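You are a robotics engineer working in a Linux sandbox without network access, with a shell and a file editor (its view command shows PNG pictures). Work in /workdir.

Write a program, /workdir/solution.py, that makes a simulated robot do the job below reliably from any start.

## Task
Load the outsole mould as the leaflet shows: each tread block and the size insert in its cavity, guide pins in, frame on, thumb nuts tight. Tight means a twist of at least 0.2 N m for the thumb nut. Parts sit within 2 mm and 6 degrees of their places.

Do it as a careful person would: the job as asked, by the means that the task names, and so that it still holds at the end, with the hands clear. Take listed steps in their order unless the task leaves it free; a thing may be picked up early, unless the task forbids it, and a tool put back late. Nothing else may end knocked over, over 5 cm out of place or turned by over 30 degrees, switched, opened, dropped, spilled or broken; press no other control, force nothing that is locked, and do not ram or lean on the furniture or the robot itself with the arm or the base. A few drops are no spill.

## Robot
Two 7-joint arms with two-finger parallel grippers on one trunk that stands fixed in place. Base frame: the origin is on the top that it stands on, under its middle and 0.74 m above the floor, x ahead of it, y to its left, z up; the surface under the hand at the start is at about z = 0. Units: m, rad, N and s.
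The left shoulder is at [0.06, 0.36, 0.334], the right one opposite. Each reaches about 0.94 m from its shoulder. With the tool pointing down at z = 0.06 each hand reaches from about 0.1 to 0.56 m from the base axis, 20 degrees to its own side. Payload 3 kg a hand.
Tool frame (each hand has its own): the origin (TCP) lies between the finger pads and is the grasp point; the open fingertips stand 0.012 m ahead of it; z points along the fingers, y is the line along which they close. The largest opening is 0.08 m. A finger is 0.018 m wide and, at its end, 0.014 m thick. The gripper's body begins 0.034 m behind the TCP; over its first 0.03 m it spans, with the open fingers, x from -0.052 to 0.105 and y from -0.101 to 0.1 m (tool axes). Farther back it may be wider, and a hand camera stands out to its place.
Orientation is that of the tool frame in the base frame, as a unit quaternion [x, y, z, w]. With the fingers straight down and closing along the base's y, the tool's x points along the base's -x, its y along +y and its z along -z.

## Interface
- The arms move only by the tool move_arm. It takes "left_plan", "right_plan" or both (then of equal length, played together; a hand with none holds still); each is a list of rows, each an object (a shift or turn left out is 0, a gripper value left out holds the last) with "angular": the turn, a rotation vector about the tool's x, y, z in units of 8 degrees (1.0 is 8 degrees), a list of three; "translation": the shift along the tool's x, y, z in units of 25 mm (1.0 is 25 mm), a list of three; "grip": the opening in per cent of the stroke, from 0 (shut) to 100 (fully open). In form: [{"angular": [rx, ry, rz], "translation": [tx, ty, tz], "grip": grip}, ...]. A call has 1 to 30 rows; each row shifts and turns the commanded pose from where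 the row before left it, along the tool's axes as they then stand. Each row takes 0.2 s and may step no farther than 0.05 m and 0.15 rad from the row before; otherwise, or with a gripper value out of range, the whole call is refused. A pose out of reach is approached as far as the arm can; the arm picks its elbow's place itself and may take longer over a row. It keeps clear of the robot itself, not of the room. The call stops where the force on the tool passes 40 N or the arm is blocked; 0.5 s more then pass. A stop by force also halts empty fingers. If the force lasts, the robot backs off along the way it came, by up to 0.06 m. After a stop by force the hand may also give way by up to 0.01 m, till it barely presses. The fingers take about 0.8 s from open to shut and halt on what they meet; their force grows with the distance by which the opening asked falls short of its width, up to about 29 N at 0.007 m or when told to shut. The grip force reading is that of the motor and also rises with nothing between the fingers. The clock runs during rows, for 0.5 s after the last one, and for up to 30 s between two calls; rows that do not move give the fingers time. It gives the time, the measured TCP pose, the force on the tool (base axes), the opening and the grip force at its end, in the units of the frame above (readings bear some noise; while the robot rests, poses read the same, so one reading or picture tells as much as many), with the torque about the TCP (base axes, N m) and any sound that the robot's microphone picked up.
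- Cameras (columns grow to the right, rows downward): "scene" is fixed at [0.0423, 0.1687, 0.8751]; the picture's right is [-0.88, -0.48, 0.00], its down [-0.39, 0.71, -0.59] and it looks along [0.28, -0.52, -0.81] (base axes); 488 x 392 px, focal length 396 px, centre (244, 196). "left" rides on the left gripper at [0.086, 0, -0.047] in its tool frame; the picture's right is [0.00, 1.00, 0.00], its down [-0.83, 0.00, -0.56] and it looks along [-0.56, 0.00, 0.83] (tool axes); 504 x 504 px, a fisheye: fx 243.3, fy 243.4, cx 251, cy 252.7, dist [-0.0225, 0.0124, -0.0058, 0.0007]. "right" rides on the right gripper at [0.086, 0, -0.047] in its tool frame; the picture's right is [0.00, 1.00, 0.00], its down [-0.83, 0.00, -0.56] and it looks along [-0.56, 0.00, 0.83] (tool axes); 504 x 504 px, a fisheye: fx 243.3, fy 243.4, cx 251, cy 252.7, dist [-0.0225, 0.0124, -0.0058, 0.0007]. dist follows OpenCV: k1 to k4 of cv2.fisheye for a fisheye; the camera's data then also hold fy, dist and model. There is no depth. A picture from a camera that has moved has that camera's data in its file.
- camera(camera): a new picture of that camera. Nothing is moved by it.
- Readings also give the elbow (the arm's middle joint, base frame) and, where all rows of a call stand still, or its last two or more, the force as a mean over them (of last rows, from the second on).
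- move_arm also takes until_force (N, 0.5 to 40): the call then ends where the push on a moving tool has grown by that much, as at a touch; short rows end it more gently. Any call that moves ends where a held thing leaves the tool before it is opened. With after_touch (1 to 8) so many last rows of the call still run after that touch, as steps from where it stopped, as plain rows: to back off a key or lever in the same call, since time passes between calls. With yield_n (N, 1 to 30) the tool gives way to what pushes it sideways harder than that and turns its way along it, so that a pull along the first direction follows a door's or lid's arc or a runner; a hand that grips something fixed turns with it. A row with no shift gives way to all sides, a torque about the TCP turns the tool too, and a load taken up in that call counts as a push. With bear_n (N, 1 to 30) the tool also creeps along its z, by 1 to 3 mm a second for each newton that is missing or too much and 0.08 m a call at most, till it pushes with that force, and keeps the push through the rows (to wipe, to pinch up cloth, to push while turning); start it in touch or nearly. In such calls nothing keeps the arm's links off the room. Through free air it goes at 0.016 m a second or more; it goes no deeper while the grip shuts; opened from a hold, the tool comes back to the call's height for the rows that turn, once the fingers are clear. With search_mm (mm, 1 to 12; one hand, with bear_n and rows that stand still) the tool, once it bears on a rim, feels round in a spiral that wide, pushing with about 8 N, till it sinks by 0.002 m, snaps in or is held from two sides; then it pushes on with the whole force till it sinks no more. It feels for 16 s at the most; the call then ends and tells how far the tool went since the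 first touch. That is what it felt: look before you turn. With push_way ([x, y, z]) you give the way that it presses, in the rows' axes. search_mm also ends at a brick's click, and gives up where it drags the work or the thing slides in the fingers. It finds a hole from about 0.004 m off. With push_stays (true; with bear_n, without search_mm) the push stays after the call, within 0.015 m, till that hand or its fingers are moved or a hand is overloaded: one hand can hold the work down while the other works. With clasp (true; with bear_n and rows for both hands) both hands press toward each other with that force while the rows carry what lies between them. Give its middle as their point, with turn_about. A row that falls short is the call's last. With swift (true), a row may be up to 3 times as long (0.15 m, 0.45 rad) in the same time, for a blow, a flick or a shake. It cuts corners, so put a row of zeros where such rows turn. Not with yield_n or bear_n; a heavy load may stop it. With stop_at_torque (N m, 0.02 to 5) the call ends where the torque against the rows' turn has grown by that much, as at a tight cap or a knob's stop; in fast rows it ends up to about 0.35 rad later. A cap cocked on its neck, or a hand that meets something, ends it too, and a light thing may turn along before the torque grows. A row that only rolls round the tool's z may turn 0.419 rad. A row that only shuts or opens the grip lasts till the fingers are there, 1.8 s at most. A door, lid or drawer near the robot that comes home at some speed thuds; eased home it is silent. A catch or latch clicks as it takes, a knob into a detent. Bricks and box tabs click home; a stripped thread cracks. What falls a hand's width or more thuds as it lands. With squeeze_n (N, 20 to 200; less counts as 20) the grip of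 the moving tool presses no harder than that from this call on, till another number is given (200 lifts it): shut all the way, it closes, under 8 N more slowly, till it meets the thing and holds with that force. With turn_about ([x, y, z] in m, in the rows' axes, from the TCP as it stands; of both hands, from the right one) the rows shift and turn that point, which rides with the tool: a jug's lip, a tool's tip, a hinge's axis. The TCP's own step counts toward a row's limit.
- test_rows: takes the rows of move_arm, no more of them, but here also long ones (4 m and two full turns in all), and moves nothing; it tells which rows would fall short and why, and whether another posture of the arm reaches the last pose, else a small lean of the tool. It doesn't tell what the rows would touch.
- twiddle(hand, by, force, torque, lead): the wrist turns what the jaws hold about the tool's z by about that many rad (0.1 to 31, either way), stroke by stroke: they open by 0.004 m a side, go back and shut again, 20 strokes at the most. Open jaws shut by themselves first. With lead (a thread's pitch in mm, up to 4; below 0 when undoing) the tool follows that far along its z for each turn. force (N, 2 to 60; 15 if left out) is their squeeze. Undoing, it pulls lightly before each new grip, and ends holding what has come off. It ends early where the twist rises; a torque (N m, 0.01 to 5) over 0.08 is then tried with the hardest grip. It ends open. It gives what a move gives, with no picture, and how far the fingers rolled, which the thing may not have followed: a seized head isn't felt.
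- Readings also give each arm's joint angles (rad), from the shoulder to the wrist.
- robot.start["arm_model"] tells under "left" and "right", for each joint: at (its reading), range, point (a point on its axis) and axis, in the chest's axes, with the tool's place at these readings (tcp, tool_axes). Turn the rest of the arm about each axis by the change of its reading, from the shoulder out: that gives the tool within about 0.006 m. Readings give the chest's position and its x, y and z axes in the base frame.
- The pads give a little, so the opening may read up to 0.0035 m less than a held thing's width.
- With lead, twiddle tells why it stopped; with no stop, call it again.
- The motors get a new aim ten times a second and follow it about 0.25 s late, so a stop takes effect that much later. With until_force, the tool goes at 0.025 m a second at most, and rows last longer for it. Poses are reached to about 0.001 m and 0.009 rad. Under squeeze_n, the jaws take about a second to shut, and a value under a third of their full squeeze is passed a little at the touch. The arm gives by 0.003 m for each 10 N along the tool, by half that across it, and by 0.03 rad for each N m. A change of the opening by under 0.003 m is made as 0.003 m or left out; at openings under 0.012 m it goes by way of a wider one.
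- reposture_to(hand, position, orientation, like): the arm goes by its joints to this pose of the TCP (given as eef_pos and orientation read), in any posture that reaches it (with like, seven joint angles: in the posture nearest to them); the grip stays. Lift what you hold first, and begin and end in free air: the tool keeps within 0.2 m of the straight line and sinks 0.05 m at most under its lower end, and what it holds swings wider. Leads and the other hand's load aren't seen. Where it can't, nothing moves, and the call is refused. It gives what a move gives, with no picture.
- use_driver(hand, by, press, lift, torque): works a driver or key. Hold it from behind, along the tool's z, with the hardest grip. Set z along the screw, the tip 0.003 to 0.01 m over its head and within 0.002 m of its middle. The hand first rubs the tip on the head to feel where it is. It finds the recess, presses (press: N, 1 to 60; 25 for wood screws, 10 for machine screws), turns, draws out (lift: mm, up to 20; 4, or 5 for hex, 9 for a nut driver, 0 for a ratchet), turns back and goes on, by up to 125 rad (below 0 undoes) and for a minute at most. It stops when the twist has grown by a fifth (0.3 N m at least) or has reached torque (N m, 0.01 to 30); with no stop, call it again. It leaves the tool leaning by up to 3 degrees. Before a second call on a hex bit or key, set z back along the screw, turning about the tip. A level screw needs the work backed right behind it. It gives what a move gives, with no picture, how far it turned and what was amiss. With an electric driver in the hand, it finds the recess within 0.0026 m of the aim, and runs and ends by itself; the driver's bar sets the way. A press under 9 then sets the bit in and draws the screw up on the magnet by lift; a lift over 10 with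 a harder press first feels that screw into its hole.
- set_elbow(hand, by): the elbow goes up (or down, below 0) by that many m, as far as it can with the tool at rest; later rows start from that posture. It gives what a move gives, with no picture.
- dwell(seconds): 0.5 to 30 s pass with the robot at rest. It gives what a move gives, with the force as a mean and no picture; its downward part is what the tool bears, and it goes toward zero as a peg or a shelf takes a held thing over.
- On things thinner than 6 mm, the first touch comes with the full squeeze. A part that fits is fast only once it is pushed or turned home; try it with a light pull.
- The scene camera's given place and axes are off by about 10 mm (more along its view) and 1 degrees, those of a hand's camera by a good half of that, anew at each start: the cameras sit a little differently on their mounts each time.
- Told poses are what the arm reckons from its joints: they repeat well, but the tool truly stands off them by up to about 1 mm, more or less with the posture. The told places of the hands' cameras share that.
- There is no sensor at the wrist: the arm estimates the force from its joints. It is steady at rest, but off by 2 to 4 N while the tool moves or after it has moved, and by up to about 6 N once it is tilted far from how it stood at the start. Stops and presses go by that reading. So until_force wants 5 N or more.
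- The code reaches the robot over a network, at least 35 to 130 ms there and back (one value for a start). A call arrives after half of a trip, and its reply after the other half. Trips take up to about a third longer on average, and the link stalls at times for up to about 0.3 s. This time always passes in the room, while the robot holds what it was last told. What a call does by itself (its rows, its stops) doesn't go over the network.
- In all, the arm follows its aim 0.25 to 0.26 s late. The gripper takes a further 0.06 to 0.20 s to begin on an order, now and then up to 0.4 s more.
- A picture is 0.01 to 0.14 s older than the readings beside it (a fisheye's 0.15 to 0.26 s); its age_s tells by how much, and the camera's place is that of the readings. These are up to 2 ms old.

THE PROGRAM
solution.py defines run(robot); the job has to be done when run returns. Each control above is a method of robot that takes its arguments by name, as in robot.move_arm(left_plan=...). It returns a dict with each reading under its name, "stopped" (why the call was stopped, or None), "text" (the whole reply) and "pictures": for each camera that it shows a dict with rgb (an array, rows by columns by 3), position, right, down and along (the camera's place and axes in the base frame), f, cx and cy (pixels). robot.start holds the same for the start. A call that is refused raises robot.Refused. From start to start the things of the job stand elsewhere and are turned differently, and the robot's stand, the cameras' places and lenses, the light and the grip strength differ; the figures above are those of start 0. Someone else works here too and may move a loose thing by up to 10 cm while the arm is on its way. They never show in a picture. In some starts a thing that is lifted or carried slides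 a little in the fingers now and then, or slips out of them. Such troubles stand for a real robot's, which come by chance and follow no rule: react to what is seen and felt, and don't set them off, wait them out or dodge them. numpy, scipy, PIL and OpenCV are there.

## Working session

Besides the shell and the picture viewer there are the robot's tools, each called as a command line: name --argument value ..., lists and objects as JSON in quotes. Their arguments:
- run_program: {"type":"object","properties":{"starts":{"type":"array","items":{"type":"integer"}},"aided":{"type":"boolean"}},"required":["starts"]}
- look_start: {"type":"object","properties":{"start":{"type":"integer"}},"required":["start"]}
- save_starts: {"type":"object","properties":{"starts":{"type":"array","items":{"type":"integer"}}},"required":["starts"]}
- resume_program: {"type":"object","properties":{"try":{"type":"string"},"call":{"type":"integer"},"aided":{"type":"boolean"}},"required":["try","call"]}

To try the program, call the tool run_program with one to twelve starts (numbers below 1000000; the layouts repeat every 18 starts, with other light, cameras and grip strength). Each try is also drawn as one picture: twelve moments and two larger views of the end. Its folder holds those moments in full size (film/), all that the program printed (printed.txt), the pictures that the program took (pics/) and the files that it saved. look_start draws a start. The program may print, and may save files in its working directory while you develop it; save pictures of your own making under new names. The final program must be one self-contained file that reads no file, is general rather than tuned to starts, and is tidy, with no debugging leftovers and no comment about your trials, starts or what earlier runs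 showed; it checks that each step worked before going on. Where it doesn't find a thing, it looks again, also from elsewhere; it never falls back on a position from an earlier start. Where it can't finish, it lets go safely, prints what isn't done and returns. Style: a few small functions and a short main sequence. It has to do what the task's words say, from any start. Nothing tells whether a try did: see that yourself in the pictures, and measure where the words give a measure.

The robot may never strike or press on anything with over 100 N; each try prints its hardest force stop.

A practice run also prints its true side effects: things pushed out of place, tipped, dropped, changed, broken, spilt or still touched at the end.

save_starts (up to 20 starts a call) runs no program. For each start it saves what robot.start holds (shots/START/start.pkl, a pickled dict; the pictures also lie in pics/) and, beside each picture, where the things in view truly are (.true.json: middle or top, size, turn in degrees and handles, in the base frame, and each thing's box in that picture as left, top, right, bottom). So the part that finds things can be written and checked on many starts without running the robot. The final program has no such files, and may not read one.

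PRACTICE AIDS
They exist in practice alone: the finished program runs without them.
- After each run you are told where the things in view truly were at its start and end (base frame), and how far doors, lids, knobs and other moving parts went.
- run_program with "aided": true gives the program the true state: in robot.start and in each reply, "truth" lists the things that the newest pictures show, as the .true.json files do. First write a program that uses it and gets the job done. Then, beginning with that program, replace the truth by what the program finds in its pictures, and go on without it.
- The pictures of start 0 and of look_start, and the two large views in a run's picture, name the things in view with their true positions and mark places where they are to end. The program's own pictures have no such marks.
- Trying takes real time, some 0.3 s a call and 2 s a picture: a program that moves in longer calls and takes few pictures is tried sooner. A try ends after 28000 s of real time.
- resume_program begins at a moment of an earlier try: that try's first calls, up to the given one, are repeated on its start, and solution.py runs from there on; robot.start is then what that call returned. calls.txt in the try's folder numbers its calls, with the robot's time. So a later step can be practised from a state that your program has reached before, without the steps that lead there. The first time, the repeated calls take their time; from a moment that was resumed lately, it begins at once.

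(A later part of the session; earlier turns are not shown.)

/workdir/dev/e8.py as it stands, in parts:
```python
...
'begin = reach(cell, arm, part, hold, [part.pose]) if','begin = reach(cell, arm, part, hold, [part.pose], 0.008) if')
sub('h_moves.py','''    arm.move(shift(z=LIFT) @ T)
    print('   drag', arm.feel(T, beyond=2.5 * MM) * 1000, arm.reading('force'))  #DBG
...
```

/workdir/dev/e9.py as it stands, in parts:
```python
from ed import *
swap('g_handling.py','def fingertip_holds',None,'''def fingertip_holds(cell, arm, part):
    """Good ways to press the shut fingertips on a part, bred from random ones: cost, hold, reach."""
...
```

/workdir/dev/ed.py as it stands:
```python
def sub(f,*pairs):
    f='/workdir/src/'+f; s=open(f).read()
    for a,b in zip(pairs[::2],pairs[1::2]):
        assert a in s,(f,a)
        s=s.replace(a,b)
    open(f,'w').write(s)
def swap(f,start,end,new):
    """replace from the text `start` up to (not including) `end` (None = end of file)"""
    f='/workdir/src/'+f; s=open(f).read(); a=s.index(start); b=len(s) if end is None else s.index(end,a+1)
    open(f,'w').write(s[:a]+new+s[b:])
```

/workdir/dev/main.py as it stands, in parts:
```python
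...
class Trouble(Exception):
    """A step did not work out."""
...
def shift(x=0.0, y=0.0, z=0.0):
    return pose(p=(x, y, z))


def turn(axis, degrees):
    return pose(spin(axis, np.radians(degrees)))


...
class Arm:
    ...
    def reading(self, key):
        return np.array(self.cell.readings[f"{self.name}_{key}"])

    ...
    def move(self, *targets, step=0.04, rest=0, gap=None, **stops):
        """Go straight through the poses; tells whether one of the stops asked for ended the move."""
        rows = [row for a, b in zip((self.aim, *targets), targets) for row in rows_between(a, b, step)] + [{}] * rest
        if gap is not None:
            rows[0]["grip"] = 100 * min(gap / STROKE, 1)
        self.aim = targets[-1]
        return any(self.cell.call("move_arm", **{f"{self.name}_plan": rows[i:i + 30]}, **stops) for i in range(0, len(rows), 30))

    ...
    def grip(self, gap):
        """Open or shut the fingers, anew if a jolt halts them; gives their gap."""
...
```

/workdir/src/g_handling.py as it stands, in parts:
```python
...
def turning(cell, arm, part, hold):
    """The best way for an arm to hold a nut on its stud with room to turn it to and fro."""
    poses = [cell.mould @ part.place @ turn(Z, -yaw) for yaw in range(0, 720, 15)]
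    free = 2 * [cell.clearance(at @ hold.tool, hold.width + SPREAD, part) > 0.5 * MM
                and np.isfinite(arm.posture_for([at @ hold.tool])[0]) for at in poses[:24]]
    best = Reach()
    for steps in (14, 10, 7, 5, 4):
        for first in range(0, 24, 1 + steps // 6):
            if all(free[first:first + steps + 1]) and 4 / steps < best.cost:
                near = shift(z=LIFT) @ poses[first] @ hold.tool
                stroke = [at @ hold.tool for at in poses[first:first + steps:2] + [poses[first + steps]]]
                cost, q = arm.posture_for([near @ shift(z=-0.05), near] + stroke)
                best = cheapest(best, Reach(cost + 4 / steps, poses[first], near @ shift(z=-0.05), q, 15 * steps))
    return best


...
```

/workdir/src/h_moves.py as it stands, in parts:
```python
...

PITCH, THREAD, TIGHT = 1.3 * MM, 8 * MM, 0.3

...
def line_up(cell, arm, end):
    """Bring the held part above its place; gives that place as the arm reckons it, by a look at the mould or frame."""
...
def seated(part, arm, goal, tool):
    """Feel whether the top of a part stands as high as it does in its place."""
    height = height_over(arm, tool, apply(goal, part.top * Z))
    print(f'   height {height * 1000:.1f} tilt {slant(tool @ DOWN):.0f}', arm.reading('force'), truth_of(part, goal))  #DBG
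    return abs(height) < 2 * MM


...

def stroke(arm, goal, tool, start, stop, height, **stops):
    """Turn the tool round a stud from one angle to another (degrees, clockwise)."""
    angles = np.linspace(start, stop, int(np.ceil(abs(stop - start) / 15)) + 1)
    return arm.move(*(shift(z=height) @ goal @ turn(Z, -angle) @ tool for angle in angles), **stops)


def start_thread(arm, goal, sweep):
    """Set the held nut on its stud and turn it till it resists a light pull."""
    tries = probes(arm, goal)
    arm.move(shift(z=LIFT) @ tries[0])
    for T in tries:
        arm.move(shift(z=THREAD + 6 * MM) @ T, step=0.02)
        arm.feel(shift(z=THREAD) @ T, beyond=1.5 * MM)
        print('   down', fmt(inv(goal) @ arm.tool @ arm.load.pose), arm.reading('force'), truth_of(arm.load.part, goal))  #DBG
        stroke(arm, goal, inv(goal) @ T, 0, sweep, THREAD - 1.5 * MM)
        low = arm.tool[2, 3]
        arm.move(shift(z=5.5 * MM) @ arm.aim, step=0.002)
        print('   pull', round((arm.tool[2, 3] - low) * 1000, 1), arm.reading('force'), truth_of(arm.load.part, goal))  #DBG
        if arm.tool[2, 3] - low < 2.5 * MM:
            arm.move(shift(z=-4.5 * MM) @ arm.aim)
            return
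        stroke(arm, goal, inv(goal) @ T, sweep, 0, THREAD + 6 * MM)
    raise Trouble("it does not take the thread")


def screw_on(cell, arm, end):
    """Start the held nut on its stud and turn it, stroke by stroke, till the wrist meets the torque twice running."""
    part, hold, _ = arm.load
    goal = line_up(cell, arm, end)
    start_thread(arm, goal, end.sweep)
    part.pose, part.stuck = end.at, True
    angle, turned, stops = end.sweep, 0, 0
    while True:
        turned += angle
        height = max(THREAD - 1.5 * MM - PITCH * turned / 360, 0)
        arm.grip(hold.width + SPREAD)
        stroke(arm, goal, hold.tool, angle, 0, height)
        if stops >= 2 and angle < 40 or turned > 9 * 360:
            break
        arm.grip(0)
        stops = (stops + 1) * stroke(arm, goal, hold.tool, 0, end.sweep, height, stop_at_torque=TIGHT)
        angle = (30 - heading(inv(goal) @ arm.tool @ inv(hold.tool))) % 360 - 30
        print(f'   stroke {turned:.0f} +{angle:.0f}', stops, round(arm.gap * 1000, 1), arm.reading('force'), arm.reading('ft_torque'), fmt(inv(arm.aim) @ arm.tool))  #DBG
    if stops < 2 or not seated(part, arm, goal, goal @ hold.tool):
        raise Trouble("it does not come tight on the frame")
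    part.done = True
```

run_program --starts '[53,3]' --aided true

```text
start 53: the program ran to its end; ended at 657 s after 404 calls; force stops 0; side effects: none; picture: runs/030_start53/film.png
truly, at the start (base frame, m): orange tread block middle [0.07, -0.6, 0.01], turned 161.0 degrees; black tread block middle [0.246, -0.569, 0.01], turned -42.0 degrees; grey tread block middle [0.37, -0.586, 0.01], turned 36.0 degrees; grey tread block middle [0.297, -0.701, 0.01], turned -159.0 degrees; black tread block middle [0.1, -0.098, 0.01], turned -48.0 degrees; black tread block middle [0.303, -0.136, 0.01], turned -115.0 degrees; orange tread block middle [0.216, -0.046, 0.01], turned 105.0 degrees; grey tread block middle [0.069, -0.519, 0.01], turned 15.0 degrees; black tread block middle [0.554, -0.076, 0.01], turned 135.0 degrees; black tread block middle [0.625, -0.021, 0.01], turned -74.0 degrees; orange tread block middle [0.366, -0.659, 0.01], turned -117.0 degrees; brass size insert middle [0.321, -0.06, 0.008], turned -27.0 degrees; blue mould frame middle [0.418, -0.35, 0.016], turned -90.0 degrees; guide pin middle [0.468, -0.058, 0.027], turned 90.0 degrees; guide pin middle [0.468, -0.642, 0.027], turned 90.0 degrees; thumb nut middle [0.392, -0.157, 0.009], turned 59.0 degrees
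truly, at the end (base frame, m): orange tread block middle [0.07, -0.6, 0.01], turned 161.0 degrees; black tread block middle [0.246, -0.569, 0.01], turned -42.0 degrees; grey tread block middle [0.37, -0.586, 0.01], turned 36.0 degrees; grey tread block middle [0.297, -0.701, 0.01], turned -159.0 degrees; black tread block middle [0.1, -0.098, 0.01], turned -48.0 degrees; black tread block middle [0.303, -0.136, 0.01], turned -115.0 degrees; grey tread block middle [0.069, -0.519, 0.01], turned 15.0 degrees; black tread block middle [0.554, -0.076, 0.01], turned 135.0 degrees; black tread block middle [0.625, -0.021, 0.01], turned -74.0 degrees; orange tread block middle [0.366, -0.659, 0.01], turned -117.0 degrees; brass size insert middle [0.321, -0.06, 0.008], turned -27.0 degrees; blue mould frame middle [0.246, -0.351, 0.024], turned -90.0 degrees; guide pin middle [0.468, -0.058, 0.027], turned 90.0 degrees; guide pin middle [0.468, -0.642, 0.027], turned 90.0 degrees; thumb nut middle [0.189, -0.305, 0.037], turned 148.0 degrees; thumb nut middle [0.398, -0.568, 0.009], turned -62.0 degrees
   test 0.22 4 0 False 44 36.3 [-0.02  0.05 -0.09] 
   test 0.22 4 1 True 31 25.3 [ 0.01 -0.16  0.07] (148.0, 0.037)
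 real 980 s, in calls 955 s

start 3: the program ran to its end; ended at 463 s after 283 calls; force stops 1, the hardest at 40 N; side effects: none; picture: runs/030_start3/film.png
truly, at the start (base frame, m): orange tread block middle [0.223, -0.336, 0.01], turned 74.0 degrees; black tread block middle [0.382, -0.385, 0.01], turned -30.0 degrees; grey tread block middle [0.038, -0.126, 0.01], turned 64.0 degrees; grey tread block middle [0.583, -0.388, 0.01], turned -84.0 degrees; black tread block middle [0.129, -0.128, 0.01], turned -106.0 degrees; black tread block middle [0.383, 0.187, 0.01], turned -22.0 degrees; orange tread block middle [0.531, 0.289, 0.01], turned -13.0 degrees; grey tread block middle [0.134, -0.239, 0.01], turned 31.0 degrees; black tread block middle [0.118, 0.063, 0.01], turned -108.0 degrees; black tread block middle [0.294, 0.158, 0.01], turned 159.0 degrees; orange tread block middle [0.622, -0.305, 0.01], turned -176.0 degrees; brass size insert middle [0.211, 0.184, 0.008], turned 13.0 degrees; blue mould frame middle [0.413, -0.048, 0.016], turned -91.0 degrees; guide pin middle [0.468, 0.242, 0.027], turned 90.0 degrees; guide pin middle [0.468, -0.342, 0.027], turned 90.0 degrees; thumb nut middle [0.157, 0.205, 0.009], turned 169.0 degrees
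truly, at the end (base frame, m): orange tread block middle [0.223, -0.336, 0.01], turned 74.0 degrees; black tread block middle [0.382, -0.385, 0.01], turned -30.0 degrees; grey tread block middle [0.038, -0.126, 0.01], turned 64.0 degrees; grey tread block middle [0.583, -0.388, 0.01], turned -84.0 degrees; black tread block middle [0.129, -0.128, 0.01], turned -106.0 degrees; black tread block middle [0.383, 0.187, 0.01], turned -22.0 degrees; orange tread block middle [0.531, 0.289, 0.01], turned -13.0 degrees; grey tread block middle [0.134, -0.239, 0.01], turned 31.0 degrees; black tread block middle [0.118, 0.063, 0.01], turned -108.0 degrees; black tread block middle [0.294, 0.158, 0.01], turned 159.0 degrees; orange tread block middle [0.622, -0.305, 0.01], turned -176.0 degrees; brass size insert middle [0.211, 0.184, 0.008], turned 13.0 degrees; blue mould frame middle [0.245, -0.05, 0.024], turned -90.0 degrees; guide pin middle [0.468, 0.242, 0.027], turned 90.0 degrees; guide pin middle [0.468, -0.342, 0.027], turned 90.0 degrees; thumb nut middle [0.157, 0.205, 0.009], turned 169.0 degrees
   test 0.22 4 0 False 44 36.3 [-0.27 -0.26  0.18] 
   test 0.22 4 1 True 26 24.6 [-0.3  -0.14  0.23] None
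 real 764 s, in calls 737 s
```

```bash
cd /workdir && for s in 53 3; do sed -n '/near thumb nut call/,$p' runs/030_start$s/log.txt | cut -c1-150; done
```

```text
near thumb nut call 70 t 136
   direct near thumb nut left tilt 23 22 slant 1 0 width 26 0.9 0.5 1.9 60
   confirm near thumb nut 0.66 [1.1 -0.7 0.0 | 0.0 0.0 -0.0] TRUE [ 0.4 -1.1 -0.2] yaw -69 tilt 0
   grip 24.5 of 26.2 [-0.3 0.7 0.4 | -0.2 -0.1 -0.1]
   mould 0.88 [0.6 0.2 0.1 | -0.0 -0.0 0.3]
   down [-0.0 -1.2 7.5 | -0.0 -0.0 0.1] [1.2 4.  3.2] TRUE [-1.1  1.8  7.9] yaw -69 tilt 0
   pull 0.1 [ -3.1   0.9 -10.3] TRUE [-1.1  1.8  6.9] yaw -114 tilt 0
   stroke 1963 +45 False 24.5 24.5 24.1 (-7.0, 0.038) (-52.0, 0.038) [-0.03  0.16 -0.04]
   stroke 2008 +45 False 24.5 24.5 24.3 (-52.0, 0.037) (-97.0, 0.037) [ 0.01 -0.06  0.08]
   stroke 2053 +45 False 24.5 24.5 24.1 (-98.0, 0.037) (-143.0, 0.037) [ 0.04 -0.14  0.07]
   stroke 2098 +45 False 24.5 24.5 24.3 (-142.0, 0.037) (172.0, 0.037) [ 0.12  0.09 -0.01]
   stroke 2143 +44 False 24.5 26.2 24.7 (173.0, 0.037) (152.0, 0.037) [-0.11  0.03  0.11]
   stroke 2188 +22 True 26.2 24.5 23.9 (152.0, 0.037) (152.0, 0.037) [0.01 0.04 0.22]
   open  [-0.17 -0.23 -0.06  0.01  0.    0.04  0.04 -0.16 -0.05 -0.04 -0.07  0.07] 
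   shut  [-0.01 -0.23 -0.19 -0.33 -0.23  0.17  0.23  0.26  0.16  0.09  0.03 -0.03] 
   diff  [ 0.16  0.   -0.13 -0.34 -0.23  0.13  0.19  0.42  0.21  0.13  0.1  -0.1 ] 
   gap   [26.2 25.8 25.6 25.1 24.5 24.7 25.3 25.6 26.  26.2 26.2 26.2] (150.0, 0.037)
   open  [-0.13 -0.16 -0.08 -0.06 -0.06 -0.01  0.03 -0.06  0.08  0.12 -0.02  0.06] 
   shut  [-0.11 -0.1  -0.16 -0.32 -0.34  0.25  0.15  0.21  0.19  0.12  0.08  0.1 ] 
   diff  [ 0.02  0.06 -0.08 -0.26 -0.28  0.26  0.12  0.27  0.11  0.    0.1   0.04] 
   gap   [26.2 26.  25.8 25.3 24.7 24.5 25.1 25.6 26.  26.2 26.2 26.2] (149.0, 0.037)
   test 0.3 4 0 False 45 36.3 [0.   0.03 0.2 ] 
   test 0.3 4 1 True 34 25.8 [-0.11  0.   -0.01] (149.0, 0.037)
   test 0.3 15 0 False 45 35.7 [ 0.01 -0.1   0.03] 
   test 0.3 15 1 True 27 24.9 [-0.18 -0.17  0.26] (149.0, 0.037)
   test 0.4 4 0 False 44 35.7 [0.   0.08 0.02] 
   test 0.4 4 1 True 28 25.1 [0.09 0.11 0.22] (149.0, 0.037)
   test 0.5 4 0 False 44 35.9 [-0.06 -0.08  0.02] 
   test 0.5 4 1 False 44 26.2 [-0.06  0.01  0.01] (149.0, 0.037)
   test 0.22 4 0 False 44 36.3 [-0.02  0.05 -0.09] 
   test 0.22 4 1 True 31 25.3 [ 0.01 -0.16  0.07] (148.0, 0.037)
near thumb nut call 72 t 140
   direct near thumb nut left tilt 2 0 slant 2 0 width 26 0.0 0.3 1.1 210
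   confirm near thumb nut 0.66 [-0.1 0.6 -0.0 | -0.0 0.0 -0.0] TRUE none
   grip 24.6 of 26.2 [0.6 0.1 -0.2 | -0.2 0.1 0.0]
   mould 0.82 [-0.4 0.3 0.1 | -0.0 0.1 0.0]
   down [-0.3 -0.4 7.9 | -0.3 -0.1 0.0] [-0.5 -0.4  1.9] TRUE none
   pull 0.1 [ -1.1  -9.1 -13.4] TRUE none
   stroke 2031 +154 True 24.6 24.6 21.2 None None [-0.18 -0.02 -0.04]
   stroke 2185 +83 True 26.5 26.5 22.0 None None [0.08 0.02 0.26]
   stroke 2268 +180 False 26.5 26.5 22.2 None None [0.06 0.02 0.21]
   stroke 2448 +180 False 26.5 26.5 21.6 None None [-0.15 -0.1   0.18]
   stroke 2628 +29 True 26.5 25.4 22.1 None None [-0.09  0.05  0.17]
   stroke 2657 +180 False 26.5 26.5 21.6 None None [ 0.06 -0.02  0.22]
   stroke 2837 +83 True 26.5 26.1 21.4 None None [-0.06  0.16  0.08]
   open  [ 0.04  0.17  0.03  0.09  0.07 -0.01  0.06  0.06  0.16  0.14  0.14  0.14] 
   shut  [0.21 0.35 0.18 0.28 0.24 0.16 0.53 0.47 0.33 0.32 0.4  0.27] 
   diff  [0.17 0.18 0.15 0.19 0.17 0.17 0.47 0.41 0.17 0.18 0.26 0.13] 
   gap   [26.5 26.1 26.1 25.7 25.4 24.6 25.  25.4 25.7 26.1 26.5 26.5] None
   open  [ 0.01  0.04  0.06  0.05  0.1   0.19 -0.07 -0.07  0.    0.14  0.11  0.25] 
   shut  [ 0.34  0.18  0.17  0.07 -0.1  -0.03  0.28  0.38  0.37  0.06  0.01  0.06] 
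   diff  [ 0.33  0.14  0.11  0.02 -0.2  -0.22  0.35  0.45  0.37 -0.08 -0.1  -0.19] 
   gap   [26.5 26.1 26.1 25.7 25.4 24.6 24.6 25.4 25.7 26.1 26.5 26.5] None
   test 0.3 4 0 False 44 36.3 [0.16 0.23 0.24] 
   test 0.3 4 1 True 5 26.5 [ 0.   -0.13  0.06] None
   test 0.3 15 0 False 45 36.3 [-0.31 -0.19  0.07] 
   test 0.3 15 1 True 32 25.7 [0.   0.04 0.33] None
   test 0.4 4 0 False 44 36.7 [-0.15  0.07  0.14] 
   test 0.4 4 1 True 26 24.6 [-0.2  -0.07  0.31] None
   test 0.5 4 0 False 44 36.7 [-0.13 -0.08  0.1 ] 
   test 0.5 4 1 False 44 26.5 [0.01 0.17 0.16] None
   test 0.22 4 0 False 44 36.3 [-0.27 -0.26  0.18] 
   test 0.22 4 1 True 26 24.6 [-0.3  -0.14  0.23] None
```

```bash
cd /workdir/dev && python - <<'E'
from ed import *
swap('h_moves.py','def stroke(','def start_thread(','''def stroke(arm, goal, tool, start, stop, height, by=15, **stops):
    """Turn the tool round a stud from one angle to another (degrees, clockwise)."""
    angles = np.linspace(start, stop, int(np.ceil(abs(stop - start) / by)) + 1)
    return arm.move(*(shift(z=height) @ goal @ turn(Z, -angle) @ tool for angle in angles[1:]), **stops)


''')
swap('h_moves.py','def screw_on(',None,'''def stays_behind(arm, goal, tool, angles, height):
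    """Turn the shut fingers through some angles; tells whether the nut stands still, so that they ride over its knurls."""
    gaps = []
    for start, stop in itertools.pairwise(angles):
        stroke(arm, goal, tool, start, stop, height)
        gaps.append(arm.gap)
    print('   stroke', np.multiply(gaps, 1000), arm.reading('force'), arm.reading('ft_torque'))  #DBG
    return np.ptp(gaps) > 0.7 * MM


def run_down(arm, goal, hold, sweep):
    """Turn a nut stroke by stroke till it stays behind twice running; tells whether the wrist then meets the torque."""
    angle, firm = sweep, 0
    for turned in range(sweep, 10 * 360, sweep):
        height = max(THREAD - 1.5 * MM - PITCH * turned / 360, 0)
        arm.grip(hold.width + SPREAD)
        stroke(arm, goal, hold.tool, angle, 0, height)
        arm.grip(0)
        angle = sweep if firm < 2 else KNURL
        if firm < 2:
            angles = [0, sweep] if height > 0 else [0, sweep - 2 * KNURL / 3, sweep - KNURL / 3, sweep]
            firm = (firm + 1) * stays_behind(arm, goal, hold.tool, angles, height)
        elif stroke(arm, goal, hold.tool, 0, angle, height, by=4, stop_at_torque=TIGHT):
            print('   tight after', turned)  #DBG
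            return True
    return False


def screw_on(cell, arm, end):
    """Start the held nut on its stud, turn it tight and feel that it has come down on the frame."""
    part, hold, _ = arm.load
    goal = line_up(cell, arm, end)
    start_thread(arm, goal, end.sweep)
    part.pose, part.stuck = end.at, True
    tight = run_down(arm, goal, hold, end.sweep)
    arm.grip(hold.width + SPREAD)
    if not (tight and seated(part, arm, goal, goal @ turn(Z, -KNURL / 2) @ hold.tool)):
        raise Trouble("it does not come tight on the frame")
    part.done = True
''')
sub('h_moves.py','PITCH, THREAD, TIGHT = 1.3 * MM, 8 * MM, 0.3','PITCH, THREAD, KNURL, TIGHT = 1.3 * MM, 8 * MM, 45, 0.24')
sub('g_handling.py','for steps in (14, 10, 7, 5, 4):','for steps in (12, 9, 6, 3):')
E
cd ..; grep -h -B3 -A7 "not between\|not where\|falls short" runs/029_start5[23]/log.txt | grep -v "stroke\|mould \|down \|height " | cut -c1-150 | head -70
```

```text
   REFUSED 111 reposture_to it found no way there; nothing moved
   confirm far breast block 0.89 [0.8 1.2 -0.2 | 0.1 -0.1 -0.1] TRUE [-0.1 -1.1  0.2] yaw -0 tilt 0
   grip 0.0 of 15.6 [-0.3 0.1 0.6 | 0.1 -0.2 -0.3]
far breast block: it is not between the fingers
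far breast block call 119 t 231
   noticed far breast block 0.90 [-138. -183.   10.] TRUE [-0.7  0.   0.2] yaw -0 tilt 0
   direct far breast block right tilt 0 0 slant 0 0 width 10 0.0 1.4 0.4 
   confirm far breast block 0.83 [0.8 0.6 -0.3 | -0.0 -0.0 0.3] TRUE [-0.1 -0.7  0.2] yaw -0 tilt 0
   grip 9.2 of 10.0 [-0.0 0.2 0.3 | -0.1 0.0 -0.1]
--
near ball block call 232 t 406
   direct near ball block left tilt 0 0 slant 0 0 width 10 0.0 1.0 0.4 
   confirm far front block 0.49 [1.8 4.2 -0.1 | 0.0 -0.0 3.8] TRUE [2.9 1.7 0. ] yaw -4 tilt 0
near ball block: it is not where it was seen
near ball block call 238 t 416
   examined near ball block 0.72 slant 0 [289.8  49.6   9.6] 3 TRUE [0.  0.  0.4] yaw -0 tilt 0 call 247
   direct near ball block left tilt 0 0 slant 0 0 width 10 0.0 1.0 0.4 
   confirm far front block 0.49 [2.5 1.8 0.0 | 0.0 0.0 -161.7] TRUE [-1.6 -9.7 -0. ] yaw 162 tilt 0
near ball block: it is not where it was seen
near ball block call 250 t 445
   noticed near ball block 0.80 [290.  50.  10.] TRUE [-0.9 -0.2  0. ] yaw 1 tilt 0
   direct near ball block left tilt 0 0 slant 0 0 width 10 0.0 1.0 0.4 
   confirm near ball block 0.86 [0.3 0.2 -0.4 | -0.0 0.0 1.4] TRUE [-0.7 -0.1  0.4] yaw -0 tilt 0
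   grip 9.2 of 10.0 [0.3 -0.1 0.0 | -0.1 0.0 0.1]
--
size insert call 46 t 89
   direct size insert left tilt 28 28 slant 0 0 width 22 1.1 0.7 0.7 
   confirm size insert 0.55 [-3.3 -2.8 -0.1 | 0.0 0.1 -179.3] TRUE [-0.6 -0.4  0.1] yaw 179 tilt 0
size insert: it is not where it was seen
size insert call 50 t 99
   noticed size insert 0.75 [-290.   75.    8.] TRUE [-0.3  0.7  0.1] yaw -1 tilt 0
   direct size insert left tilt 28 28 slant 0 0 width 22 1.1 0.7 0.7 
   confirm size insert 0.51 [-2.4 -2.3 -0.0 | 0.0 -0.0 179.5] TRUE [-0.8 -1.4  0. ] yaw 179 tilt 0
size insert: it is not where it was seen
size insert call 54 t 104
   examined size insert 0.86 slant 1 [-290.2   74.9    7.9] 3 TRUE [-0.6  0.2  0.1] yaw 0 tilt 0 call 62
   direct size insert left tilt 28 28 slant 1 0 width 22 1.1 0.7 0.7 
   confirm size insert 0.51 [0.1 0.7 -0.1 | -0.5 1.2 -2.1] TRUE [-1.1 -0.4 -0.3] yaw 3 tilt 0
   grip 21.7 of 22.0 [0.0 0.1 0.1 | -0.0 0.1 -0.0]
--
   REFUSED 194 reposture_to it found no way there; nothing moved
   REFUSED 196 reposture_to it found no way there; nothing moved
near breast block: the left arm falls short
   REFUSED 202 reposture_to it found no way there; nothing moved
near breast block call 207 t 368
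   direct near breast block left tilt 22 22 slant 0 0 width 10 0.9 0.6 1.0 
   confirm near breast block 0.83 [0.3 -0.2 -0.2 | 0.0 0.1 -0.2] TRUE [0.2 0.3 0.2] yaw 0 tilt 0
   grip 9.5 of 10.0 [0.0 -0.1 -0.8 | 0.0 0.1 0.3]
```

```bash
cd /workdir && wc -l src/*.py && cat build.sh
```

```text
  182 src/a_geometry.py
  104 src/b_parts.py
  263 src/c_vision.py
  368 src/d_arms.py
  186 src/e_cell.py
  184 src/f_search.py
  219 src/g_handling.py
  202 src/h_moves.py
  112 src/i_frame.py
   14 src/y_debug.py
  104 src/z_main.py
 1938 total
#!/bin/bash
# build.sh [main-file]: dev build (src + recording harness);  build.sh final: the self-contained file
cd /workdir
if [ "$1" = final ]; then cat src/[a-y]_*.py src/z_main.py | grep -v '#DBG' > solution.py; exit; fi
cat src/[a-y]_*.py ${1:-src/z_main.py} > dev/main.py
cat > solution.py <<'S'
import sys
sys.path.insert(0,'/workdir/dev')
from harness import run
S
```

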